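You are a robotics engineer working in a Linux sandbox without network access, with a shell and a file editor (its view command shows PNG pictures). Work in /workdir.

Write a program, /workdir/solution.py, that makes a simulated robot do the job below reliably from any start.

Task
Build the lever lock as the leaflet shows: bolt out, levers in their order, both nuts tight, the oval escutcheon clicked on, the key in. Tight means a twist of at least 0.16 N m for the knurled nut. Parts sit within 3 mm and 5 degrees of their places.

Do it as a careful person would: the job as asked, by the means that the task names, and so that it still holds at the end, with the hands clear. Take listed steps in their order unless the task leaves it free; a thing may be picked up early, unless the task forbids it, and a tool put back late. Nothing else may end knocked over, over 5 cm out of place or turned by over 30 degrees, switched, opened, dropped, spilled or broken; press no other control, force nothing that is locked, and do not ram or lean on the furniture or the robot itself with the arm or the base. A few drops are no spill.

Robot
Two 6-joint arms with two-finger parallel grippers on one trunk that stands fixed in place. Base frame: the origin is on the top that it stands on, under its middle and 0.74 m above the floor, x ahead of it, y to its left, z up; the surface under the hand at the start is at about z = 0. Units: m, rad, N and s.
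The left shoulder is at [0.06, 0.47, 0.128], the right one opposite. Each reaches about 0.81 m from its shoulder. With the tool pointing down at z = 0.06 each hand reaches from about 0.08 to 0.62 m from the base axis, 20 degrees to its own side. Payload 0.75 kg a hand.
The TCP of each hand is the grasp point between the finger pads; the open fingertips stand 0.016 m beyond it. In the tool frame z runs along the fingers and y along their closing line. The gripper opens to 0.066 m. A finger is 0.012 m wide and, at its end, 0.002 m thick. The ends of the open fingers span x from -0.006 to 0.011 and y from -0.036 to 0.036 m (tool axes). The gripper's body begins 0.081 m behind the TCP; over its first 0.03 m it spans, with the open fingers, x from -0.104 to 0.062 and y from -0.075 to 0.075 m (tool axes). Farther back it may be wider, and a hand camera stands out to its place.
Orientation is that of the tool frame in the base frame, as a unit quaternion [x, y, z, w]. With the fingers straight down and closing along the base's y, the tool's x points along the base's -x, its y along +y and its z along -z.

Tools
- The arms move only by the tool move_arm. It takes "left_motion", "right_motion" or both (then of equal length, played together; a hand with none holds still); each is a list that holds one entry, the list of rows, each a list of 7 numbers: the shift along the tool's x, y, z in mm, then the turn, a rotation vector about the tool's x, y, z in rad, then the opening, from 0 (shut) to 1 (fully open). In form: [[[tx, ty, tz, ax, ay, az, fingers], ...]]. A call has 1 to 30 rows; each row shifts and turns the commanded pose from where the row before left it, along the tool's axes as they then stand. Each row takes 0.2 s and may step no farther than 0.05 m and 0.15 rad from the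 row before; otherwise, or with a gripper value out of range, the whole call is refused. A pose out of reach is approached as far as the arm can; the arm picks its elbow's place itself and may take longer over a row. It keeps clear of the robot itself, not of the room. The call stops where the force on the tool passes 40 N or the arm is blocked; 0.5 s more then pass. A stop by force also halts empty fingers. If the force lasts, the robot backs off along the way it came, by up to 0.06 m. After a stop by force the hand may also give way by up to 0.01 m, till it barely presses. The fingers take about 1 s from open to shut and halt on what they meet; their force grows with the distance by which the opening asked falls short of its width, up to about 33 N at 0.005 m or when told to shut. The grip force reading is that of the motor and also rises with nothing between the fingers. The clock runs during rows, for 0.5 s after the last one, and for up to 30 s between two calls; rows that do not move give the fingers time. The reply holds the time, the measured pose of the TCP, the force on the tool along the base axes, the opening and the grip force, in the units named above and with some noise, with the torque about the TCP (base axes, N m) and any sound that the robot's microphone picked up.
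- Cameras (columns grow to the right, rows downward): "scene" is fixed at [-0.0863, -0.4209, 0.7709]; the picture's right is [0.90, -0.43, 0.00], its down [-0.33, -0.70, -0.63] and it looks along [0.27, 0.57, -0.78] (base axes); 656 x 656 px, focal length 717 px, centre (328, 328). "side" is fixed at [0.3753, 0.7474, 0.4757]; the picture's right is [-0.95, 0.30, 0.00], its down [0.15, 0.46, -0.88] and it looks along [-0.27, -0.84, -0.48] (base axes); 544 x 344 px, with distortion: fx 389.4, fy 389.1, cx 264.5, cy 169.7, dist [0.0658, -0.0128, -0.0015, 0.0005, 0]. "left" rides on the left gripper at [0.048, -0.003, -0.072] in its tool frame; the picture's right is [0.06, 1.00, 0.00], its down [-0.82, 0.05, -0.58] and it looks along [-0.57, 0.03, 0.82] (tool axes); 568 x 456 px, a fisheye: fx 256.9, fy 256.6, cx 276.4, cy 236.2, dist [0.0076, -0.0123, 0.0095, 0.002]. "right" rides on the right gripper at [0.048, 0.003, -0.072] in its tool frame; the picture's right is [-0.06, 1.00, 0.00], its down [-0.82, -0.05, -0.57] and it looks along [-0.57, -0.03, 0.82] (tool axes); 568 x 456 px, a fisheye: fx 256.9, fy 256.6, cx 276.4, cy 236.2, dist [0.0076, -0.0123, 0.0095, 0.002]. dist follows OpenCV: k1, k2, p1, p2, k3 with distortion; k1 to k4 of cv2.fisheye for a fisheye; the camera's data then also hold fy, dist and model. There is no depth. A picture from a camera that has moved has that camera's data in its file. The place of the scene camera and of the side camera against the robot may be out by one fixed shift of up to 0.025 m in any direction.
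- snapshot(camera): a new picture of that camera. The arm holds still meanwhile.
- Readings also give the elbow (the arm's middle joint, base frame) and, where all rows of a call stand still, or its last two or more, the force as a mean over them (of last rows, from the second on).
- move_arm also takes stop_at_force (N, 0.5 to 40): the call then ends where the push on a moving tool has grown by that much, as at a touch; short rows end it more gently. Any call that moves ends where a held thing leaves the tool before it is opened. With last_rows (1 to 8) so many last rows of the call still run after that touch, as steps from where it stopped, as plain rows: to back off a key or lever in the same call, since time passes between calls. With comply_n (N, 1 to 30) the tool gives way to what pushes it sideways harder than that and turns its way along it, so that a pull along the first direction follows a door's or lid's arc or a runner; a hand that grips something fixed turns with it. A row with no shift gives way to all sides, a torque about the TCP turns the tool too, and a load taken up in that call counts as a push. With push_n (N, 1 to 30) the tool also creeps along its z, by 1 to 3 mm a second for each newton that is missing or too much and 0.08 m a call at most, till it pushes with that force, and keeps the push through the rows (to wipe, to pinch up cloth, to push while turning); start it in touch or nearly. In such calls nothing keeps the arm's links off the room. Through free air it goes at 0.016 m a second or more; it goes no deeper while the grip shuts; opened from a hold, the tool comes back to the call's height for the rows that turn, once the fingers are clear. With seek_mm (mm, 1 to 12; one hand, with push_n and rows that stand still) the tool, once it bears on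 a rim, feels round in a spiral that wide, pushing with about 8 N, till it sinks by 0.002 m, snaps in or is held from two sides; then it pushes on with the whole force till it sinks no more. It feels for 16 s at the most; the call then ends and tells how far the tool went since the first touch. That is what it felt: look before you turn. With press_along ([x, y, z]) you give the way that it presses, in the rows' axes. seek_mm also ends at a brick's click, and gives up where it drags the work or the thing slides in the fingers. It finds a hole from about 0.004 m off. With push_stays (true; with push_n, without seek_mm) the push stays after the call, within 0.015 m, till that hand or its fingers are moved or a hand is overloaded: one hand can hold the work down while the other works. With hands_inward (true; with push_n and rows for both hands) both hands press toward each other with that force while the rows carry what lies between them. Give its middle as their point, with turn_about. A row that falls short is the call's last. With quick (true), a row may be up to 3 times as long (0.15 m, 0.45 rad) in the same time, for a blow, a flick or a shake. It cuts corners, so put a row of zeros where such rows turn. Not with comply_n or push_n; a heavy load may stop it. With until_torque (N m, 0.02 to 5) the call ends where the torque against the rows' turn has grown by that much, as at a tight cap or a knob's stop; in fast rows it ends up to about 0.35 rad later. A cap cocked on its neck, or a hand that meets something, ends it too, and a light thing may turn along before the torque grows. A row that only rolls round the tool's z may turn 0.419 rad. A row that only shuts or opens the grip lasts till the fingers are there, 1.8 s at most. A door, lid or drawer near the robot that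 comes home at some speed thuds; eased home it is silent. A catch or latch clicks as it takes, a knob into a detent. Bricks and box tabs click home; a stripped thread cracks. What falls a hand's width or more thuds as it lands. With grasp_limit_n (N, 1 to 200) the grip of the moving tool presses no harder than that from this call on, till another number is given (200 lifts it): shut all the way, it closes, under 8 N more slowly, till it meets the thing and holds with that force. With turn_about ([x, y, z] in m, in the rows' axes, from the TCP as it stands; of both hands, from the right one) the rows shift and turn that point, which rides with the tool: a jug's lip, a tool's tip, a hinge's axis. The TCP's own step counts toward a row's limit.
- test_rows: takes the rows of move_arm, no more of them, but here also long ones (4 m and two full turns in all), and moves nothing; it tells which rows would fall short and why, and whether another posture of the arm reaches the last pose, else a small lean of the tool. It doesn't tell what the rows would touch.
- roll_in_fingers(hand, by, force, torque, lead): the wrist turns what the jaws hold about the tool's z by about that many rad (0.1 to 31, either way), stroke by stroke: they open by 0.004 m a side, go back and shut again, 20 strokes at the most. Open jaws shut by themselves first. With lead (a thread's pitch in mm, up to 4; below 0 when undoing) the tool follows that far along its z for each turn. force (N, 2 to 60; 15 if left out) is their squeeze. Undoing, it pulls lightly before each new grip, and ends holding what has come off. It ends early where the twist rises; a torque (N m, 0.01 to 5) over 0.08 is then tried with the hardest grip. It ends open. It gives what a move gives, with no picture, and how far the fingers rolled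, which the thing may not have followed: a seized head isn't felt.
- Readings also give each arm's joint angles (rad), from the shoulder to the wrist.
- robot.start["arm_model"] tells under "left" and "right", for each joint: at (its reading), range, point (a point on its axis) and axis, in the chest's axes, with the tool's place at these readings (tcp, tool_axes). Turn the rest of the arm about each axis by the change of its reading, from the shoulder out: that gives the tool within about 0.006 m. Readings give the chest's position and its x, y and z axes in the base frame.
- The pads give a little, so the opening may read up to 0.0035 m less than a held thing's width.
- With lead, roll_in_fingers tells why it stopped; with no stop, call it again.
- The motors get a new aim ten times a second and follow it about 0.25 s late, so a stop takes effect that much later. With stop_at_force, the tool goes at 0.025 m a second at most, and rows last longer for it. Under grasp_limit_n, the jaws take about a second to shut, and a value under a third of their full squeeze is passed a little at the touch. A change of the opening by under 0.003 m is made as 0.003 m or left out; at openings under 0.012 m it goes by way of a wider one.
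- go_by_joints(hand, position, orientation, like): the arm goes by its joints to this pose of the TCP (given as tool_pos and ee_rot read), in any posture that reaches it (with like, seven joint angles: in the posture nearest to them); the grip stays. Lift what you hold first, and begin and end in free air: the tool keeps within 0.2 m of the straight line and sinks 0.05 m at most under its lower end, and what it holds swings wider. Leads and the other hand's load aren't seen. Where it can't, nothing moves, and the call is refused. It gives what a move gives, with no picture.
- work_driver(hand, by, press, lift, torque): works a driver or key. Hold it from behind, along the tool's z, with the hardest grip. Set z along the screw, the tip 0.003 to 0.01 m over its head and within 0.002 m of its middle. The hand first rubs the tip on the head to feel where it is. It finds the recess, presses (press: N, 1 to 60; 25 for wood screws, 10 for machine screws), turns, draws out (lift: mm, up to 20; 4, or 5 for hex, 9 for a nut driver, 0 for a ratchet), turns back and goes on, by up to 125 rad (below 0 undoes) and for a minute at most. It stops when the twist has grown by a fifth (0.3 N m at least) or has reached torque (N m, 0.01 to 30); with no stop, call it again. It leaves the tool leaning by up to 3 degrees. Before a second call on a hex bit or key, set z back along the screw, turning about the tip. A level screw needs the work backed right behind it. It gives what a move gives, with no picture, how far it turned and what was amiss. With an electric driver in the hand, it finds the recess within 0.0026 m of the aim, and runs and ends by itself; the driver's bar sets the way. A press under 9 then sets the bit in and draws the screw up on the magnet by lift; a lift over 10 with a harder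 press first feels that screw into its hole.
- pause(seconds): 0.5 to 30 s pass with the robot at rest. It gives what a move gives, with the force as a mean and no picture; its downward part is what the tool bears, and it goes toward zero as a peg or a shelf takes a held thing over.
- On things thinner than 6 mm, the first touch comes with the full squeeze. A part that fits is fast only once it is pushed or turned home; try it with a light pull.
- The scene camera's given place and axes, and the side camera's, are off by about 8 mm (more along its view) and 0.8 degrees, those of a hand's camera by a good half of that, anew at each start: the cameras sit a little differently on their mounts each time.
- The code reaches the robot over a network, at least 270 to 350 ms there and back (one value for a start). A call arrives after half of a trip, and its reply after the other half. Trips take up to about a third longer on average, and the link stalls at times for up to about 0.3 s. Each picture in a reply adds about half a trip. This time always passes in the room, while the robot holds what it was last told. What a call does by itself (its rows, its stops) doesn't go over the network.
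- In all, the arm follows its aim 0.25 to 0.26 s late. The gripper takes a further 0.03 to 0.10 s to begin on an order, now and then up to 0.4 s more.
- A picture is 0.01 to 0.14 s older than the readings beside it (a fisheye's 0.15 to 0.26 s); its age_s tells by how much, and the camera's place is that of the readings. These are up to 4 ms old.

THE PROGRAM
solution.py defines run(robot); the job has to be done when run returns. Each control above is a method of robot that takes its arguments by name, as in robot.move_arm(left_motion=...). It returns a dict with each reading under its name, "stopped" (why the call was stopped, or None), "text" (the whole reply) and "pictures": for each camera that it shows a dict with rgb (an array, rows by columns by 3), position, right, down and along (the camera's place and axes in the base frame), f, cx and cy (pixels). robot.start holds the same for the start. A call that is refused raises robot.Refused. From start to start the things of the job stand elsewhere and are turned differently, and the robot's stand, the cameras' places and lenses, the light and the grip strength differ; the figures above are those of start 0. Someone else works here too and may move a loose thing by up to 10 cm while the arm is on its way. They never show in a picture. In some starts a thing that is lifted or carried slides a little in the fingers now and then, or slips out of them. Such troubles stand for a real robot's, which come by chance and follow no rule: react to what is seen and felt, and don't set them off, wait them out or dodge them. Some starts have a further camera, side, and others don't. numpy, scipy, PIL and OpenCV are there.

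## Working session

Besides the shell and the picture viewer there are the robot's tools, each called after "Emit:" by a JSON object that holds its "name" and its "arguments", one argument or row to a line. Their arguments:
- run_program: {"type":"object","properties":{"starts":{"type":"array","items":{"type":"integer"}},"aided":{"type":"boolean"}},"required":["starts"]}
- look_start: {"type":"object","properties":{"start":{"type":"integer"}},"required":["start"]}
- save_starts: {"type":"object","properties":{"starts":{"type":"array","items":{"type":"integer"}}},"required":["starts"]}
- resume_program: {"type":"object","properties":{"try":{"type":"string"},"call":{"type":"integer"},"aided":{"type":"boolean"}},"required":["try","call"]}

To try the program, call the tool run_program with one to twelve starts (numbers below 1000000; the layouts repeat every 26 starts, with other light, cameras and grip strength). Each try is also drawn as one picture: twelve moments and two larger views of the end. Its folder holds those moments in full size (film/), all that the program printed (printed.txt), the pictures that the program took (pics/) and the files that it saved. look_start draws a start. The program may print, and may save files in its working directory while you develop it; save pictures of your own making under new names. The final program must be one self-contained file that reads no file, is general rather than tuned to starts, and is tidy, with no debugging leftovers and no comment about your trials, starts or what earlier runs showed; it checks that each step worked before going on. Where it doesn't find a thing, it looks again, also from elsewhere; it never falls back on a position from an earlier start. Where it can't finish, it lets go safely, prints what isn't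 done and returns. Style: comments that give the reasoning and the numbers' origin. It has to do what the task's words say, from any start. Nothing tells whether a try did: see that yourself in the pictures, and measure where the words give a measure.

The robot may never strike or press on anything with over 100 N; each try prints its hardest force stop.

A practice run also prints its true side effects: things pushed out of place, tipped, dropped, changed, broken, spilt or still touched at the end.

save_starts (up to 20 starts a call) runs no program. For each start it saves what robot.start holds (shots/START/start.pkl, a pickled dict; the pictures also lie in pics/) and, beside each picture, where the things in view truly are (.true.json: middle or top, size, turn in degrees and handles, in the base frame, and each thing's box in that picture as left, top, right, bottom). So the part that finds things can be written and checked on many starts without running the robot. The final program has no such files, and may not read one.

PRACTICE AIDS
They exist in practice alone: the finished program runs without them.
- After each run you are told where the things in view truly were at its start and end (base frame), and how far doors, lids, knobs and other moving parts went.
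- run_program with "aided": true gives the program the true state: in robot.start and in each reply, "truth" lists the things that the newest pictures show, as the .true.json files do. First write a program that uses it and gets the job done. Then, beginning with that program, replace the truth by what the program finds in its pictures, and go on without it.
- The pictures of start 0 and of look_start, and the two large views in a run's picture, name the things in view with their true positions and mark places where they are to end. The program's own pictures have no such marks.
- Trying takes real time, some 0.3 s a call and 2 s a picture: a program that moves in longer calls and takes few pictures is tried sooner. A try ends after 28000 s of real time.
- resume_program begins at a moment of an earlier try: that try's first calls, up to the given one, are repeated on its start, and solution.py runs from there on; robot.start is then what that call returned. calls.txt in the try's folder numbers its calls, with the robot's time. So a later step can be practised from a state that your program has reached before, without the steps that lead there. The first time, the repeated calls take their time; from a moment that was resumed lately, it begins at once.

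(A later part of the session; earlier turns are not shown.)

Emit:
{"name": "run_program", "arguments": {
  "starts": [130,131,138,141,142,143,144,147,148,152],
  "aided": true
}}

```text
start 130: the program ran to its end; ended at 2773 s after 722 calls; force stops 0; side effects: none; picture: runs/026_start130/film.png
truly, at the start (base frame, m): lock bolt middle [0.361, -0.003, 0.019], turned 99.0 degrees; red-tipped lever middle [0.278, 0.226, 0.023], turned -90.0 degrees; white-tipped lever middle [0.131, 0.226, 0.023], turned -90.0 degrees; blue-tipped lever middle [0.204, 0.331, 0.023], turned -90.0 degrees; black-tipped lever middle [0.277, 0.331, 0.023], turned -90.0 degrees; green-tipped lever middle [0.13, 0.331, 0.023], turned -90.0 degrees; purple-tipped lever middle [0.203, 0.226, 0.023], turned -90.0 degrees; spring comb middle [0.333, 0.146, 0.022], turned -177.0 degrees; ward block middle [0.086, 0.117, 0.02], turned -167.0 degrees; lock cap middle [0.206, -0.07, 0.019], turned -90.0 degrees; six-lever key middle [0.133, -0.17, 0.054], turned -90.0 degrees; knurled nut middle [0.237, -0.252, 0.007], turned 69.0 degrees; knurled nut middle [0.21, -0.272, 0.007], turned 146.0 degrees; oval escutcheon middle [0.105, -0.055, 0.024], turned 0.0 degrees; lock leaflet middle [0.508, 0.077, 0.133], turned -87.0 degrees; lever lock case middle [0.211, 0.08, 0.03], turned -90.0 degrees
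truly, at the end (base frame, m): lock bolt middle [0.234, 0.097, 0.028], turned -91.0 degrees; red-tipped lever middle [0.23, 0.072, 0.019], turned -90.0 degrees; white-tipped lever middle [0.233, 0.072, 0.021], turned -91.0 degrees; blue-tipped lever middle [0.232, 0.072, 0.024], turned -90.0 degrees; black-tipped lever middle [0.23, 0.072, 0.026], turned -92.0 degrees; green-tipped lever middle [0.233, 0.072, 0.029], turned -91.0 degrees; purple-tipped lever middle [0.231, 0.072, 0.031], turned -91.0 degrees; spring comb middle [0.254, 0.069, 0.025], turned 90.0 degrees; ward block middle [0.183, 0.089, 0.023], turned -91.0 degrees; lock cap middle [0.211, 0.081, 0.042], turned -91.0 degrees; six-lever key middle [0.2, 0.089, 0.057], turned -88.0 degrees; knurled nut middle [0.252, 0.129, 0.044], turned 73.0 degrees; knurled nut middle [0.177, 0.032, 0.044], turned -131.0 degrees; oval escutcheon middle [0.194, 0.089, 0.05], turned 89.0 degrees; lever lock case middle [0.211, 0.08, 0.03], turned -91.0 degrees; lock kit board middle [0.205, 0.08, 0.019], turned -90.0 degrees
[91] Trouble: the bolt is not where it was
[104] Trouble: the bolt is not where it was
[664] Trouble: the key is not where it was
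[722] BAD []
calls 722 secs 4875 MB 328

start 131: the program ran to its end; ended at 2182 s after 586 calls; force stops 0; side effects: none; picture: runs/026_start131/film.png
truly, at the start (base frame, m): lock bolt middle [0.356, 0.212, 0.018], turned 92.0 degrees; red-tipped lever middle [0.278, 0.226, 0.023], turned -90.0 degrees; white-tipped lever middle [0.131, 0.226, 0.023], turned -90.0 degrees; blue-tipped lever middle [0.204, 0.331, 0.023], turned -90.0 degrees; black-tipped lever middle [0.277, 0.331, 0.023], turned -90.0 degrees; green-tipped lever middle [0.13, 0.331, 0.023], turned -90.0 degrees; purple-tipped lever middle [0.203, 0.226, 0.023], turned -90.0 degrees; spring comb middle [0.357, 0.13, 0.011], turned 152.0 degrees; ward block middle [0.119, 0.042, 0.02], turned 111.0 degrees; lock cap middle [0.206, -0.07, 0.019], turned -90.0 degrees; six-lever key middle [0.133, -0.17, 0.054], turned -90.0 degrees; knurled nut middle [0.328, -0.169, 0.019], turned 53.0 degrees; knurled nut middle [0.382, -0.149, 0.007], turned 12.0 degrees; oval escutcheon middle [0.105, -0.055, 0.024], turned 0.0 degrees; lever lock case middle [0.211, 0.08, 0.03], turned -90.0 degrees; lock kit board middle [0.205, 0.08, 0.019], turned -90.0 degrees
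truly, at the end (base frame, m): lock bolt middle [0.232, 0.098, 0.028], turned -90.0 degrees; red-tipped lever middle [0.23, 0.072, 0.019], turned -90.0 degrees; white-tipped lever middle [0.233, 0.072, 0.021], turned -90.0 degrees; blue-tipped lever middle [0.232, 0.072, 0.024], turned -91.0 degrees; black-tipped lever middle [0.229, 0.072, 0.026], turned -90.0 degrees; green-tipped lever middle [0.232, 0.072, 0.029], turned -90.0 degrees; purple-tipped lever middle [0.23, 0.072, 0.031], turned -90.0 degrees; spring comb middle [0.365, 0.127, 0.004], turned 145.0 degrees; ward block middle [0.182, 0.088, 0.023], turned -90.0 degrees; lock cap middle [0.21, 0.079, 0.042], turned -90.0 degrees; six-lever key middle [0.199, 0.088, 0.057], turned -91.0 degrees; knurled nut middle [0.176, 0.032, 0.044], turned -88.0 degrees; knurled nut middle [0.251, 0.129, 0.044], turned -76.0 degrees; oval escutcheon middle [0.194, 0.088, 0.05], turned 89.0 degrees; lock leaflet middle [0.511, 0.165, 0.133], turned -83.0 degrees; lever lock case middle [0.21, 0.08, 0.03], turned -90.0 degrees
[21] Trouble: no way to take the spring comb
[25] Trouble: no way to take the spring comb
[29] Trouble: no way to take the spring comb
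[33] Trouble: no way to take the spring comb
[37] Trouble: no way to take the spring comb
[41] Trouble: no way to take the spring comb
[45] Trouble: no way to take the spring comb
[49] Trouble: no way to take the spring comb
[53] Trouble: no way to take the spring comb
[57] Trouble: no way to take the spring comb
[61] Trouble: no way to take the spring comb
[65] Trouble: no way to take the spring comb
[332] Trouble: the cap is not where it was
[586] BAD ['spring comb']
calls 586 secs 4283 MB 343

start 138: the program ran to its end; ended at 2142 s after 594 calls; force stops 0; side effects: none; picture: runs/026_start138/film.png
truly, at the start (base frame, m): lock bolt middle [0.39, 0.006, 0.025], turned 21.0 degrees; red-tipped lever middle [0.328, 0.276, 0.023], turned -90.0 degrees; white-tipped lever middle [0.181, 0.276, 0.023], turned -90.0 degrees; blue-tipped lever middle [0.254, 0.381, 0.023], turned -90.0 degrees; black-tipped lever middle [0.327, 0.381, 0.023], turned -90.0 degrees; green-tipped lever middle [0.18, 0.381, 0.023], turned -90.0 degrees; purple-tipped lever middle [0.253, 0.276, 0.023], turned -90.0 degrees; spring comb middle [0.43, 0.121, 0.01], turned -62.0 degrees; ward block middle [0.226, -0.168, 0.02], turned 166.0 degrees; lock cap middle [0.256, -0.02, 0.019], turned -90.0 degrees; six-lever key middle [0.183, -0.12, 0.054], turned -90.0 degrees; knurled nut middle [0.439, -0.121, 0.007], turned -13.0 degrees; knurled nut middle [0.283, -0.143, 0.019], turned 64.0 degrees; oval escutcheon middle [0.155, -0.005, 0.024], turned 0.0 degrees; lever lock case middle [0.261, 0.13, 0.03], turned -90.0 degrees; lock kit board middle [0.255, 0.13, 0.019], turned -90.0 degrees
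truly, at the end (base frame, m): lock bolt middle [0.283, 0.147, 0.028], turned -90.0 degrees; red-tipped lever middle [0.28, 0.122, 0.019], turned -91.0 degrees; white-tipped lever middle [0.283, 0.122, 0.021], turned -90.0 degrees; blue-tipped lever middle [0.281, 0.123, 0.024], turned -89.0 degrees; black-tipped lever middle [0.279, 0.122, 0.026], turned -90.0 degrees; green-tipped lever middle [0.282, 0.122, 0.029], turned -90.0 degrees; purple-tipped lever middle [0.281, 0.122, 0.031], turned -90.0 degrees; spring comb middle [0.303, 0.12, 0.025], turned -90.0 degrees; ward block middle [0.232, 0.139, 0.023], turned -91.0 degrees; lock cap middle [0.261, 0.13, 0.042], turned -90.0 degrees; six-lever key middle [0.25, 0.138, 0.057], turned -89.0 degrees; knurled nut middle [0.302, 0.179, 0.044], turned -73.0 degrees; knurled nut middle [0.226, 0.082, 0.044], turned 121.0 degrees; oval escutcheon middle [0.245, 0.138, 0.05], turned 90.0 degrees; lever lock case middle [0.261, 0.13, 0.03], turned -90.0 degrees; lock kit board middle [0.255, 0.13, 0.019], turned -90.0 degrees
[594] BAD []
calls 594 secs 4166 MB 336

start 141: the program ran to its end; ended at 1924 s after 572 calls; force stops 0; side effects: none; picture: runs/026_start141/film.png
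truly, at the start (base frame, m): lock bolt middle [0.305, -0.053, 0.025], turned -90.0 degrees; red-tipped lever middle [0.278, 0.226, 0.023], turned -90.0 degrees; white-tipped lever middle [0.131, 0.226, 0.023], turned -90.0 degrees; blue-tipped lever middle [0.204, 0.331, 0.023], turned -90.0 degrees; black-tipped lever middle [0.277, 0.331, 0.023], turned -90.0 degrees; green-tipped lever middle [0.13, 0.331, 0.023], turned -90.0 degrees; purple-tipped lever middle [0.203, 0.226, 0.023], turned -90.0 degrees; spring comb middle [0.382, 0.078, 0.01], turned 44.0 degrees; ward block middle [0.113, 0.106, 0.02], turned 74.0 degrees; lock cap middle [0.206, -0.07, 0.019], turned -90.0 degrees; six-lever key middle [0.133, -0.17, 0.054], turned -90.0 degrees; knurled nut middle [0.201, -0.184, 0.019], turned -3.0 degrees; knurled nut middle [0.316, -0.162, 0.019], turned -146.0 degrees; oval escutcheon middle [0.105, -0.055, 0.024], turned 0.0 degrees; lock leaflet middle [0.524, 0.044, 0.133], turned -90.0 degrees; lever lock case middle [0.211, 0.08, 0.03], turned -90.0 degrees
truly, at the end (base frame, m): lock bolt middle [0.233, 0.098, 0.028], turned -90.0 degrees; red-tipped lever middle [0.231, 0.072, 0.019], turned -90.0 degrees; white-tipped lever middle [0.234, 0.072, 0.021], turned -90.0 degrees; blue-tipped lever middle [0.232, 0.072, 0.024], turned -90.0 degrees; black-tipped lever middle [0.23, 0.072, 0.026], turned -90.0 degrees; green-tipped lever middle [0.233, 0.072, 0.029], turned -90.0 degrees; purple-tipped lever middle [0.23, 0.072, 0.031], turned -88.0 degrees; spring comb middle [0.255, 0.07, 0.025], turned -90.0 degrees; ward block middle [0.183, 0.089, 0.023], turned -90.0 degrees; lock cap middle [0.211, 0.081, 0.042], turned -90.0 degrees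; six-lever key middle [0.2, 0.089, 0.057], turned -91.0 degrees; knurled nut middle [0.177, 0.032, 0.044], turned 62.0 degrees; knurled nut middle [0.252, 0.129, 0.044], turned -69.0 degrees; oval escutcheon middle [0.194, 0.089, 0.05], turned -90.0 degrees; lever lock case middle [0.211, 0.08, 0.03], turned -90.0 degrees; lock kit board middle [0.205, 0.08, 0.019], turned -90.0 degrees
[572] BAD []
calls 572 secs 3892 MB 333

start 142: the program ran to its end; ended at 1951 s after 560 calls; force stops 0; side effects: none; picture: runs/026_start142/film.png
truly, at the start (base frame, m): lock bolt middle [0.38, -0.044, 0.025], turned 57.0 degrees; red-tipped lever middle [0.328, 0.276, 0.023], turned -90.0 degrees; white-tipped lever middle [0.181, 0.276, 0.023], turned -90.0 degrees; blue-tipped lever middle [0.254, 0.381, 0.023], turned -90.0 degrees; black-tipped lever middle [0.327, 0.381, 0.023], turned -90.0 degrees; green-tipped lever middle [0.18, 0.381, 0.023], turned -90.0 degrees; purple-tipped lever middle [0.253, 0.276, 0.023], turned -90.0 degrees; spring comb middle [0.369, 0.177, 0.022], turned -70.0 degrees; ward block middle [0.165, -0.077, 0.02], turned -115.0 degrees; lock cap middle [0.256, -0.02, 0.019], turned -90.0 degrees; six-lever key middle [0.183, -0.12, 0.054], turned -90.0 degrees; knurled nut middle [0.378, -0.139, 0.019], turned -102.0 degrees; knurled nut middle [0.296, -0.166, 0.019], turned -29.0 degrees; oval escutcheon middle [0.155, -0.005, 0.024], turned 0.0 degrees; lever lock case middle [0.261, 0.13, 0.03], turned -90.0 degrees; lock kit board middle [0.255, 0.13, 0.019], turned -90.0 degrees
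truly, at the end (base frame, m): lock bolt middle [0.282, 0.147, 0.028], turned -90.0 degrees; red-tipped lever middle [0.28, 0.122, 0.019], turned -90.0 degrees; white-tipped lever middle [0.283, 0.122, 0.021], turned -89.0 degrees; blue-tipped lever middle [0.281, 0.122, 0.024], turned -90.0 degrees; black-tipped lever middle [0.279, 0.121, 0.026], turned -91.0 degrees; green-tipped lever middle [0.282, 0.122, 0.029], turned -90.0 degrees; purple-tipped lever middle [0.28, 0.122, 0.031], turned -90.0 degrees; spring comb middle [0.303, 0.119, 0.025], turned -90.0 degrees; ward block middle [0.231, 0.138, 0.023], turned -90.0 degrees; lock cap middle [0.26, 0.13, 0.042], turned -91.0 degrees; six-lever key middle [0.249, 0.138, 0.057], turned -91.0 degrees; knurled nut middle [0.301, 0.179, 0.044], turned 150.0 degrees; knurled nut middle [0.226, 0.082, 0.044], turned -165.0 degrees; oval escutcheon middle [0.244, 0.138, 0.05], turned 89.0 degrees; lock leaflet middle [0.555, 0.199, 0.133], turned -93.0 degrees; lever lock case middle [0.26, 0.13, 0.03], turned -90.0 degrees
[560] BAD []
calls 560 secs 3763 MB 310

start 143: the program ran to its end; ended at 1894 s after 563 calls; force stops 0; side effects: none; picture: runs/026_start143/film.png
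truly, at the start (base frame, m): lock bolt middle [0.34, -0.023, 0.025], turned -73.0 degrees; red-tipped lever middle [0.278, 0.226, 0.023], turned -90.0 degrees; white-tipped lever middle [0.131, 0.226, 0.023], turned -90.0 degrees; blue-tipped lever middle [0.204, 0.331, 0.023], turned -90.0 degrees; black-tipped lever middle [0.277, 0.331, 0.023], turned -90.0 degrees; green-tipped lever middle [0.13, 0.331, 0.023], turned -90.0 degrees; purple-tipped lever middle [0.203, 0.226, 0.023], turned -90.0 degrees; spring comb middle [0.322, 0.106, 0.022], turned 156.0 degrees; ward block middle [0.059, 0.34, 0.016], turned -42.0 degrees; lock cap middle [0.206, -0.07, 0.019], turned -90.0 degrees; six-lever key middle [0.133, -0.17, 0.054], turned -90.0 degrees; knurled nut middle [0.333, -0.151, 0.019], turned 60.0 degrees; knurled nut middle [0.231, -0.253, 0.007], turned -162.0 degrees; oval escutcheon middle [0.105, -0.055, 0.024], turned 0.0 degrees; lever lock case middle [0.211, 0.08, 0.03], turned -90.0 degrees; lock kit board middle [0.205, 0.08, 0.019], turned -90.0 degrees
truly, at the end (base frame, m): lock bolt middle [0.233, 0.097, 0.028], turned -90.0 degrees; red-tipped lever middle [0.23, 0.072, 0.019], turned -90.0 degrees; white-tipped lever middle [0.233, 0.072, 0.021], turned -90.0 degrees; blue-tipped lever middle [0.232, 0.072, 0.024], turned -91.0 degrees; black-tipped lever middle [0.229, 0.073, 0.026], turned -90.0 degrees; green-tipped lever middle [0.232, 0.072, 0.029], turned -91.0 degrees; purple-tipped lever middle [0.231, 0.072, 0.031], turned -90.0 degrees; spring comb middle [0.254, 0.071, 0.025], turned 90.0 degrees; lock cap middle [0.21, 0.081, 0.042], turned -91.0 degrees; six-lever key middle [0.199, 0.089, 0.057], turned -89.0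 degrees; knurled nut middle [0.252, 0.129, 0.044], turned -87.0 degrees; knurled nut middle [0.176, 0.033, 0.044], turned -97.0 degrees; oval escutcheon middle [0.194, 0.089, 0.05], turned -90.0 degrees; lock leaflet middle [0.505, 0.15, 0.133], turned -96.0 degrees; lever lock case middle [0.211, 0.081, 0.03], turned -91.0 degrees; lock kit board middle [0.205, 0.08, 0.019], turned -90.0 degrees
[563] BAD []
calls 563 secs 3684 MB 341

start 144: the program ran to its end; ended at 2909 s after 168 calls; force stops 0; side effects: none; picture: runs/026_start144/film.png
truly, at the start (base frame, m): lock bolt middle [0.355, -0.002, 0.025], turned -90.0 degrees; red-tipped lever middle [0.328, 0.276, 0.023], turned -90.0 degrees; white-tipped lever middle [0.181, 0.276, 0.023], turned -90.0 degrees; blue-tipped lever middle [0.254, 0.381, 0.023], turned -90.0 degrees; black-tipped lever middle [0.327, 0.381, 0.023], turned -90.0 degrees; green-tipped lever middle [0.18, 0.381, 0.023], turned -90.0 degrees; purple-tipped lever middle [0.253, 0.276, 0.023], turned -90.0 degrees; spring comb middle [0.418, 0.0, 0.01], turned 175.0 degrees; ward block middle [0.114, -0.133, 0.018], turned 113.0 degrees; lock cap middle [0.256, -0.02, 0.019], turned -90.0 degrees; six-lever key middle [0.183, -0.12, 0.054], turned -90.0 degrees; knurled nut middle [0.431, -0.135, 0.007], turned -105.0 degrees; knurled nut middle [0.233, -0.13, 0.019], turned 176.0 degrees; oval escutcheon middle [0.155, -0.005, 0.024], turned 0.0 degrees; lock leaflet middle [0.564, 0.108, 0.133], turned -90.0 degrees; lever lock case middle [0.261, 0.13, 0.03], turned -90.0 degrees
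truly, at the end (base frame, m): lock bolt middle [0.355, -0.002, 0.025], turned -90.0 degrees; red-tipped lever middle [0.327, 0.276, 0.023], turned -90.0 degrees; white-tipped lever middle [0.18, 0.276, 0.023], turned -90.0 degrees; blue-tipped lever middle [0.254, 0.381, 0.023], turned -90.0 degrees; black-tipped lever middle [0.326, 0.381, 0.023], turned -90.0 degrees; green-tipped lever middle [0.18, 0.381, 0.023], turned -90.0 degrees; purple-tipped lever middle [0.253, 0.276, 0.023], turned -90.0 degrees; spring comb middle [0.167, 0.071, 0.022], turned 121.0 degrees; ward block middle [0.114, -0.133, 0.018], turned 113.0 degrees; lock cap middle [0.256, -0.02, 0.019], turned -90.0 degrees; six-lever key middle [0.184, -0.12, 0.054], turned -90.0 degrees; knurled nut middle [0.431, -0.135, 0.007], turned -105.0 degrees; knurled nut middle [0.233, -0.13, 0.019], turned 176.0 degrees; oval escutcheon middle [0.155, -0.005, 0.024], turned 0.0 degrees; lever lock case middle [0.261, 0.13, 0.03], turned -90.0 degrees; lock kit board middle [0.255, 0.13, 0.019], turned -90.0 degrees
ble: the black lever was not found
[122] Trouble: the black lever was not found
[123] Trouble: the black lever was not found
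[124] Trouble: the black lever was not found
[125] Trouble: the black lever was not found
[126] Trouble: the black lever was not found
[127] Trouble: the black lever was not found
[128] Trouble: the black lever was not found
[129] Trouble: the black lever was not found
[130] Trouble: the black lever was not found
[131] Trouble: no clear way for the right hand
[132] Trouble: the green lever was not found
[133] Trouble: the green lever was not found
[134] Trouble: the green lever was not found
[135] Trouble: the green lever was not found
[136] Trouble: the green lever was not found
[137] Trouble: the green lever was not found
[138] Trouble: the green lever was not found
[139] Trouble: the green lever was not found
[140] Trouble: the green lever was not found
[141] Trouble: the green lever was not found
[142] Trouble: the green lever was not found
[143] Trouble: no clear way for the right hand
[144] Trouble: the purple lever was not found
[145] Trouble: the purple lever was not found
[146] Trouble: the purple lever was not found
[147] Trouble: the purple lever was not found
[148] Trouble: the purple lever was not found
[149] Trouble: the purple lever was not found
[150] Trouble: the purple lever was not found
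[151] Trouble: the purple lever was not found
[152] Trouble: the purple lever was not found
[153] Trouble: the purple lever was not found
[154] Trouble: the purple lever was not found
[155] Trouble: no clear way for the right hand
[156] Trouble: the cap was not found
[157] Trouble: the cap was not found
[158] Trouble: the cap was not found
[159] Trouble: the cap was not found
[160] Trouble: the cap was not found
[161] Trouble: the cap was not found
[162] Trouble: the cap was not found
[163] Trouble: the cap was not found
[164] Trouble: the cap was not found
[165] Trouble: the cap was not found
[166] Trouble: the cap was not found
Traceback (most recent call last):
  File "solution.py", line 2380, in run
    try: work(spy)
         ~~~~^^^^^
  File "solution.py", line 2395, in work
    put_away(scene, arm); scene.park(arm)
                          ~~~~~~~~~~^^^^^
  File "solution.py", line 1470, in park
    self.move(arm, target)
    ~~~~~~~~~^^^^^^^^^^^^^
  File "solution.py", line 1483, in move
    raise NoWay("no clear way for the %s hand" % arm.hand)
<run_path>.NoWay: no clear way for the right hand

calls 168 secs 5757 MB 324

start 147: the program ran to its end; ended at 2513 s after 707 calls; force stops 0; side effects: none; picture: runs/026_start147/film.png
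truly, at the start (base frame, m): lock bolt middle [0.422, -0.068, 0.013], turned 101.0 degrees; red-tipped lever middle [0.327, 0.276, 0.023], turned -90.0 degrees; white-tipped lever middle [0.181, 0.276, 0.023], turned -90.0 degrees; blue-tipped lever middle [0.254, 0.381, 0.023], turned -90.0 degrees; black-tipped lever middle [0.327, 0.381, 0.023], turned -90.0 degrees; green-tipped lever middle [0.18, 0.381, 0.023], turned -90.0 degrees; purple-tipped lever middle [0.253, 0.276, 0.023], turned -90.0 degrees; spring comb middle [0.428, 0.34, 0.01], turned 10.0 degrees; ward block middle [0.147, -0.154, 0.02], turned -1.0 degrees; lock cap middle [0.256, -0.02, 0.019], turned -90.0 degrees; six-lever key middle [0.183, -0.12, 0.054], turned -90.0 degrees; knurled nut middle [0.248, -0.22, 0.007], turned 18.0 degrees; knurled nut middle [0.293, -0.111, 0.019], turned -26.0 degrees; oval escutcheon middle [0.155, -0.005, 0.024], turned 0.0 degrees; lever lock case middle [0.261, 0.13, 0.03], turned -90.0 degrees; lock kit board middle [0.255, 0.13, 0.019], turned -90.0 degrees
truly, at the end (base frame, m): lock bolt middle [0.284, 0.148, 0.028], turned -90.0 degrees; red-tipped lever middle [0.281, 0.122, 0.019], turned -90.0 degrees; white-tipped lever middle [0.284, 0.122, 0.021], turned -90.0 degrees; blue-tipped lever middle [0.282, 0.122, 0.024], turned -89.0 degrees; black-tipped lever middle [0.28, 0.122, 0.026], turned -90.0 degrees; green-tipped lever middle [0.282, 0.123, 0.029], turned -89.0 degrees; purple-tipped lever middle [0.282, 0.122, 0.031], turned -90.0 degrees; spring comb middle [0.304, 0.121, 0.025], turned 90.0 degrees; ward block middle [0.233, 0.138, 0.023], turned -90.0 degrees; lock cap middle [0.261, 0.13, 0.042], turned -90.0 degrees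; six-lever key middle [0.25, 0.139, 0.06], turned -90.0 degrees; knurled nut middle [0.302, 0.179, 0.044], turned -119.0 degrees; knurled nut middle [0.227, 0.082, 0.044], turned -84.0 degrees; oval escutcheon middle [0.244, 0.138, 0.05], turned -89.0 degrees; lever lock case middle [0.261, 0.13, 0.03], turned -90.0 degrees; lock kit board middle [0.255, 0.13, 0.019], turned -90.0 degrees
[38] Trouble: the left hand was stopped on its way
[85] Trouble: the ward block is not where it was
[189] Trouble: the right hand was stopped on its way
[357] Trouble: the left hand was stopped
[386] Trouble: the green lever cannot be seated as it is held
[707] BAD []
calls 707 secs 4480 MB 323

start 148: the program ran to its end; ended at 2067 s after 597 calls; force stops 0; side effects: none; picture: runs/026_start148/film.png
truly, at the start (base frame, m): lock bolt middle [0.425, -0.063, 0.013], turned 87.0 degrees; red-tipped lever middle [0.327, 0.276, 0.023], turned -90.0 degrees; white-tipped lever middle [0.181, 0.276, 0.023], turned -90.0 degrees; blue-tipped lever middle [0.254, 0.381, 0.023], turned -90.0 degrees; black-tipped lever middle [0.327, 0.381, 0.023], turned -90.0 degrees; green-tipped lever middle [0.18, 0.381, 0.023], turned -90.0 degrees; purple-tipped lever middle [0.253, 0.276, 0.023], turned -90.0 degrees; spring comb middle [0.409, 0.251, 0.004], turned 102.0 degrees; ward block middle [0.147, 0.09, 0.02], turned -33.0 degrees; lock cap middle [0.256, -0.02, 0.019], turned -90.0 degrees; six-lever key middle [0.183, -0.12, 0.054], turned -90.0 degrees; knurled nut middle [0.243, -0.115, 0.019], turned -70.0 degrees; knurled nut middle [0.242, -0.223, 0.007], turned 52.0 degrees; oval escutcheon middle [0.155, -0.005, 0.024], turned 0.0 degrees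; lever lock case middle [0.261, 0.13, 0.03], turned -90.0 degrees; lock leaflet middle [0.565, 0.18, 0.133], turned -91.0 degrees
truly, at the end (base frame, m): lock bolt middle [0.283, 0.148, 0.028], turned -90.0 degrees; red-tipped lever middle [0.279, 0.122, 0.019], turned -88.0 degrees; white-tipped lever middle [0.282, 0.122, 0.021], turned -89.0 degrees; blue-tipped lever middle [0.281, 0.122, 0.024], turned -90.0 degrees; black-tipped lever middle [0.278, 0.122, 0.026], turned -89.0 degrees; green-tipped lever middle [0.282, 0.123, 0.029], turned -89.0 degrees; purple-tipped lever middle [0.28, 0.123, 0.031], turned -89.0 degrees; spring comb middle [0.303, 0.12, 0.025], turned 90.0 degrees; ward block middle [0.232, 0.139, 0.023], turned -90.0 degrees; lock cap middle [0.26, 0.13, 0.042], turned -91.0 degrees; six-lever key middle [0.249, 0.139, 0.057], turned -91.0 degrees; knurled nut middle [0.301, 0.18, 0.044], turned -107.0 degrees; knurled nut middle [0.226, 0.083, 0.044], turned -43.0 degrees; oval escutcheon middle [0.244, 0.139, 0.05], turned -89.0 degrees; lever lock case middle [0.26, 0.131, 0.03], turned -90.0 degrees; lock kit board middle [0.255, 0.13, 0.019], turned -90.0 degrees
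[296] Trouble: the grip missed the green lever
[311] Trouble: the green lever cannot be seated as it is held
[597] BAD []
calls 597 secs 4040 MB 330

start 152: the program ran to its end; ended at 3777 s after 755 calls; force stops 0; side effects: none; picture: runs/026_start152/film.png
truly, at the start (base frame, m): lock bolt middle [0.324, -0.064, 0.025], turned -98.0 degrees; red-tipped lever middle [0.278, 0.226, 0.023], turned -90.0 degrees; white-tipped lever middle [0.131, 0.226, 0.023], turned -90.0 degrees; blue-tipped lever middle [0.204, 0.331, 0.023], turned -90.0 degrees; black-tipped lever middle [0.277, 0.331, 0.023], turned -90.0 degrees; green-tipped lever middle [0.13, 0.331, 0.023], turned -90.0 degrees; purple-tipped lever middle [0.203, 0.226, 0.023], turned -90.0 degrees; spring comb middle [0.385, -0.04, 0.01], turned -85.0 degrees; ward block middle [0.063, -0.239, 0.014], turned 79.0 degrees; lock cap middle [0.206, -0.07, 0.019], turned -90.0 degrees; six-lever key middle [0.133, -0.17, 0.054], turned -90.0 degrees; knurled nut middle [0.206, -0.237, 0.007], turned 25.0 degrees; knurled nut middle [0.384, -0.148, 0.007], turned -141.0 degrees; oval escutcheon middle [0.105, -0.055, 0.024], turned 0.0 degrees; lock leaflet middle [0.517, 0.054, 0.133], turned -89.0 degrees; lever lock case middle [0.211, 0.08, 0.03], turned -90.0 degrees
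truly, at the end (base frame, m): lock bolt middle [0.291, 0.011, 0.025], turned -86.0 degrees; red-tipped lever middle [0.278, 0.226, 0.023], turned -90.0 degrees; white-tipped lever middle [0.131, 0.226, 0.023], turned -90.0 degrees; blue-tipped lever middle [0.204, 0.331, 0.023], turned -90.0 degrees; black-tipped lever middle [0.277, 0.331, 0.023], turned -90.0 degrees; green-tipped lever middle [0.13, 0.331, 0.023], turned -90.0 degrees; purple-tipped lever middle [0.203, 0.226, 0.023], turned -90.0 degrees; spring comb middle [0.254, 0.07, 0.025], turned 90.0 degrees; ward block middle [0.299, 0.057, 0.037], turned -84.0 degrees; lock cap middle [0.206, -0.07, 0.019], turned -90.0 degrees; six-lever key middle [0.133, -0.17, 0.054], turned -90.0 degrees; knurled nut middle [0.206, -0.237, 0.007], turned 25.0 degrees; knurled nut middle [0.384, -0.148, 0.007], turned -141.0 degrees; oval escutcheon middle [0.105, -0.055, 0.024], turned 0.0 degrees; lever lock case middle [0.211, 0.08, 0.03], turned -90.0 degrees; lock kit board middle [0.205, 0.08, 0.019], turned -90.0 degrees
[195] Trouble: the ward block was not found
[278] Trouble: the ward block was not found
[365] Trouble: the ward block was not found
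[445] Trouble: the ward block was not found
[523] Trouble: the ward block was not found
[615] Trouble: the ward block was not found
[703] Trouble: the ward block was not found
budget
calls 755 secs 6032 MB 469
```

```bash
cd /workdir; wc -l src/*; ls runs | tail -15; cat sec.sh; cat runs/026_start131/notes.txt | cut -c1-220 | head -80
```

```text
   222 src/a_geometry.py
   222 src/b_view.py
    57 src/c_chain.py
   110 src/d_fingers.py
   247 src/e_parts.py
   211 src/f_arm.py
    81 src/g_relief.py
   260 src/h_search.py
   146 src/j_scene.py
   206 src/k_planning.py
   116 src/l_finding.py
   262 src/m_handling.py
   140 src/n_steps.py
   103 src/z_log.py
  2383 total
025_start119
025_start121
025_start124
025_start126
025_start128
026_start130
026_start131
026_start138
026_start141
026_start142
026_start143
026_start144
026_start147
026_start148
026_start152
#!/bin/bash
# sec.sh run from to [grep -v pattern]
awk -v a=$2 -v b=$3 '{n=substr($1,2,length($1)-2)+0; if (n>=a && n<=b) print}' runs/$1/notes.txt | grep -Ev "${4:-world}" | sed 's/  */ /g' | cut -c1-${5:-170}
[1] move 130.4 miss [ 0.8 -0.1  0.3] 0.35deg F [0.7, 0.0, 0.4] open 66.0
[2] move 151.4 miss [-2.3 -1.8 -0.1] 0.31deg F [0.0, -0.8, -0.4] open 66.0
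[3]   world 0.71 n897 jump [-4.4   3.42 -3.33  3.41 -1.25 -1.73]
[5] move 85.2 miss [ 2.13 -0.49  0.29] 0.42deg F [-0.4, -2.2, -1.2] open 66.0
[6]   world 0.72 n410 jump [ 1.07  0.67  0.91 -0.39 -0.29  0.02]
[7] move 116.7 miss [ 1.    0.6  -0.05] 0.30deg F [1.2, 0.5, -0.4] open 66.0
[8]   world 0.88 n87 jump [1.78 0.07 1.   0.05 0.23 0.06]
[9] move 198.3 miss [ 1.22 -0.34 -0.3 ] 0.36deg F [0.2, 0.3, -0.6] open 66.0
[10]   world 0.72 n433 jump [ 0.09  1.62 -0.25 -0.43  0.28  0.09]
[11] move 302.6 miss [-2.56  1.13 -0.83] 0.98deg F [1.2, -1.0, 0.2] open 66.0
[12] move 306.0 miss [-1.6  1.1 -3.1] 0.80deg F [-0.8, 1.5, -0.7] open 66.0
[13]   world 0.85 n915 jump [-0.9   2.36 -1.83  1.92 -0.95 -2.99]
[14] move 112.4 miss [-0.72 -1.01 -1.47] 0.65deg F [-3.3, 3.8, -2.5] open 66.0
[15]   world 0.80 n469 jump [ 1.08 -1.69 -0.43  0.06  0.   -0.04]
[16] move 182.7 miss [ 2.13  0.35 -2.89] 0.44deg F [-0.7, 0.3, -1.0] open 66.0
[17]   world 0.79 n328 jump [-2.29  0.95 -0.94  0.22 -0.08  0.04]
[18] move 204.8 miss [-0.74  0.45  1.07] 1.04deg F [-0.1, -0.2, 0.8] open 66.0
[19]   world 0.80 n548 jump [-0.25  0.44  0.22 -0.28  0.2  -0.24]
[19]   examine cap at [ -10. -154.    6.] 8 [(1.07, 0), (1.07, 0), (1.07, 0)] | err [ 0.2 -0.1  1. ] yaw -0.1 tilt 0.5/0
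[19] search cap [  -4.8 -150.1    8. ] y-0 t0
[19]   examine red lever at [ 70. 134.   6.] 8 [(1.29, 0), (1.29, 0), (1.29, 0), (1.28, 0)] | err [-0.3  0.5  0.5] yaw 0.0 tilt 0.2/0
[19] search red lever [ 66.7 146.5  11.5] y0 t0
[19]   examine white lever at [-82. 138.   6.] 8 [(1.23, 0), (1.23, 0), (1.23, 0), (1.22, 0)] | err [-0.8  0.3 -0.3] yaw 0.1 tilt 0.2/0
[19] search white lever [-80.8 146.3  10.7] y0 t0
[19]   examine blue lever at [ -4. 240.   6.] 8 [(1.32, 0), (1.32, 0), (1.32, 0), (1.27, 0)] | err [-0.3  0.7  0.3] yaw 0.1 tilt 0.1/0
[19] search blue lever [ -7.3 251.7  11.3] y0 t0
[19]   examine black lever at [ 70. 240.   6.] 8 [(1.24, 0), (1.24, 0), (1.24, 0), (0.54, 0)] | err [-0.2  1.   0.3] yaw 0.2 tilt 0.6/0
[19] search black lever [ 65.8 252.   11.3] y0 t0
[19]   examine green lever at [-80. 240.   6.] 8 [(1.29, 0), (1.29, 0), (1.29, 0), (0.81, 0)] | err [-0.8  0.6  0.4] yaw 0.0 tilt 0.2/0
[19] search green lever [-81.8 251.6  11.4] y0 t0
[19]   examine purple lever at [ -6. 134.   6.] 8 [(1.26, 0), (1.26, 0), (1.26, 0), (1.26, 0)] | err [0.1 0.3 0.4] yaw 0.1 tilt 0.3/0
[19] search purple lever [ -7.9 146.3  11.4] y0 t0
[19]   examine bolt at [150.  98.  -6.] 8 [(1.02, 27), (1.01, 28), (1.01, 28), (0.49, 91)] | err [-0.3  0.5  0.4] yaw 0.1 tilt 27.9/28
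[19] search bolt [144.7 132.5   6.4] y-178 t28
[19]   examine escutcheon at [-106. -136.    6.] 8 [(1.29, 0), (1.29, 0), (1.29, 0), (0.72, 0)] | err [-0.2  0.3 -0.6] yaw -0.3 tilt 0.2/0
[19] search escutcheon [-106.2 -134.7   11.4] y90 t0
[19]   examine ward block at [ 174. -230.   -6.] 8 [(0.26, 89), (0.24, 0), (0.24, 89), (0.24, 90)] | err [ 261.1 -178.5   -9.1] yaw 171.8 tilt 89.9/0
[19]   examine ward block at [ 120. -250.    6.] 8 [(0.25, 0), (0.25, 90), (0.25, 89), (0.23, 90)] | err [ 220.4 -199.    -0.2] yaw -63.7 tilt 0.3/0
[19]   examine ward block at [-98. -22.   6.] 8 [(1.26, 0), (1.26, 0), (0.72, 0), (0.65, 89)] | err [-0.2  0.1  0.2] yaw 0.1 tilt 0.3/0
[19] search ward block [-92.2 -37.9   8.2] y-159 t0
[19]   examine nut at [ 174. -230.   -6.] 8 [(1.15, 0), (1.15, 0), (0.87, 179), (0.87, 179)] | err [ 0.9 -0.4  0.2] yaw -102.0 tilt 0.2/0
[19] search nut [ 171.9 -229.4   -4.8] y-0 t0
[19]   examine nut at [ 120. -250.    6.] 8 [(1.05, 11), (1.04, 10), (1.04, 0), (1.03, 0)] | err [ 1.9  1.  -1.2] yaw -133.6 tilt 11.4/0
[19] search nut [ 118.9 -248.     5.8] y9 t11
[19]   examine key at [ -76. -250.   40.] 8 [(0.96, 1), (0.12, 90), (0.12, 90), (0.09, 90)] | err [-0.6 -0.4 -0.7] yaw 0.4 tilt 1.0/2
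[19] search key [ -78.6 -250.4   41.3] y0 t0
[19]   examine spring comb at [148.  42.  -6.] 8 [(0.78, 99), (0.7, 71), (0.69, 76), (0.58, 31)] | err [0.3 0.  0.7] yaw -159.3 tilt 99.5/98
[19]   examine spring comb at [-54. 352.  -6.] 8 [(0.59, 0), (0.52, 89), (0.51, 89), (0.47, 0)] | err [-206.4  289.1   -1.5] yaw -93.8 tilt 0.2/98
[19]   examine spring comb at [250. 360.  -6.] 8 [(0.04, 0), (0.04, 0), (0.04, 89), (0.04, 0)] | err [113.8 300.   -1.5] yaw -71.4 tilt 0.0/98
[19]   examine spring comb at [ 238. -138.   -6.] 8 [(0.3, 0), (0.21, 0), (0.21, 0), (0.19, 0)] | err [  83.8 -173.8    6.8] yaw 124.6 tilt 0.2/98
[19]   examine spring comb at [-178.  -46.   -6.] 8 [(0.35, 0), (0.28, 0), (0.26, 0), (-1.93, 90)] | err [-327.2  -87.5   -0.8] yaw 168.7 tilt 0.3/98
[19]   examine spring comb at [-74. 314.  -6.] 8 [(0.82, 0), (0.68, 0), (0.67, 0), (0.65, 8)] | err [-218.9  274.     6.5] yaw -106.8 tilt 0.7/98
[19] search spring comb [-72.9 324.    5.5] y135 t0
[19] ===== spring comb 384 s
[19] -- find
[20] move 192.2 miss [-0.6  -1.15  0.33] 0.44deg F [-0.3, -0.5, -0.2] open 66.0
[21]   world 0.83 n171 jump [-1.54  1.    0.09 -0.26  0.11 -0.05]
[21]   examine spring comb at [-73. 324.   6.] 1 [(0.6, 16), (0.56, 1), (0.5, 90), (0.49, 1)] | err [-213.4  277.7    4.1] yaw -102.7 tilt 16.6/98
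[21] inspect spring comb True [-67.4 327.7   3.1] y139 t17
[21] take None
[21] PRINT Trouble: no way to take the spring comb
[21] -- put_away
[22] grip 70.0 -> 66.0 0.1
[23] move 15.1 miss [-0.63 -0.07 -0.14] 0.25deg F [0.2, -0.5, -0.2] open 66.0
[23] -- put_away
[23] -- find
[24] move 18.5 miss [-0.8  -0.66 -0.06] 0.21deg F [-1.4, 0.4, 0.7] open 66.0
[25]   world 0.78 n169 jump [-0.06 -0.04 -0.14 -0.02  0.05 -0.03]
[25]   examine spring comb at [-67. 328.   3.] 1 [(0.82, 12), (0.69, 1), (0.62, 1), (0.57, 1)] | err [-223.9  272.1    6.3] yaw -107.4 tilt 12.3/98
[25] inspect spring comb True [-77.9 322.1   5.3] y135 t12
[25] take None
[25] PRINT Trouble: no way to take the spring comb
[25] -- put_away
[26] grip 70.0 -> 66.0 0.0
[27] move 17.5 miss [-0.38 -0.38  0.14] 0.21deg F [1.1, -1.4, -0.9] open 66.0
[27] -- put_away
[27] -- find
[28] move 17.9 miss [-1.2  -0.18 -0.26] 0.14deg F [0.7, 0.3, -0.5] open 66.0
[29]   world 0.83 n171 jump [ 0.    0.01 -0.04 -0.07  0.03  0.05]
[29]   examine spring comb at [-78. 322.   6.] 1 [(0.7, 12), (0.61, 7), (0.6, 1), (0.58, 5)] | err [-215.1  278.7    9.5] yaw -107.6 tilt 12.3/98
```

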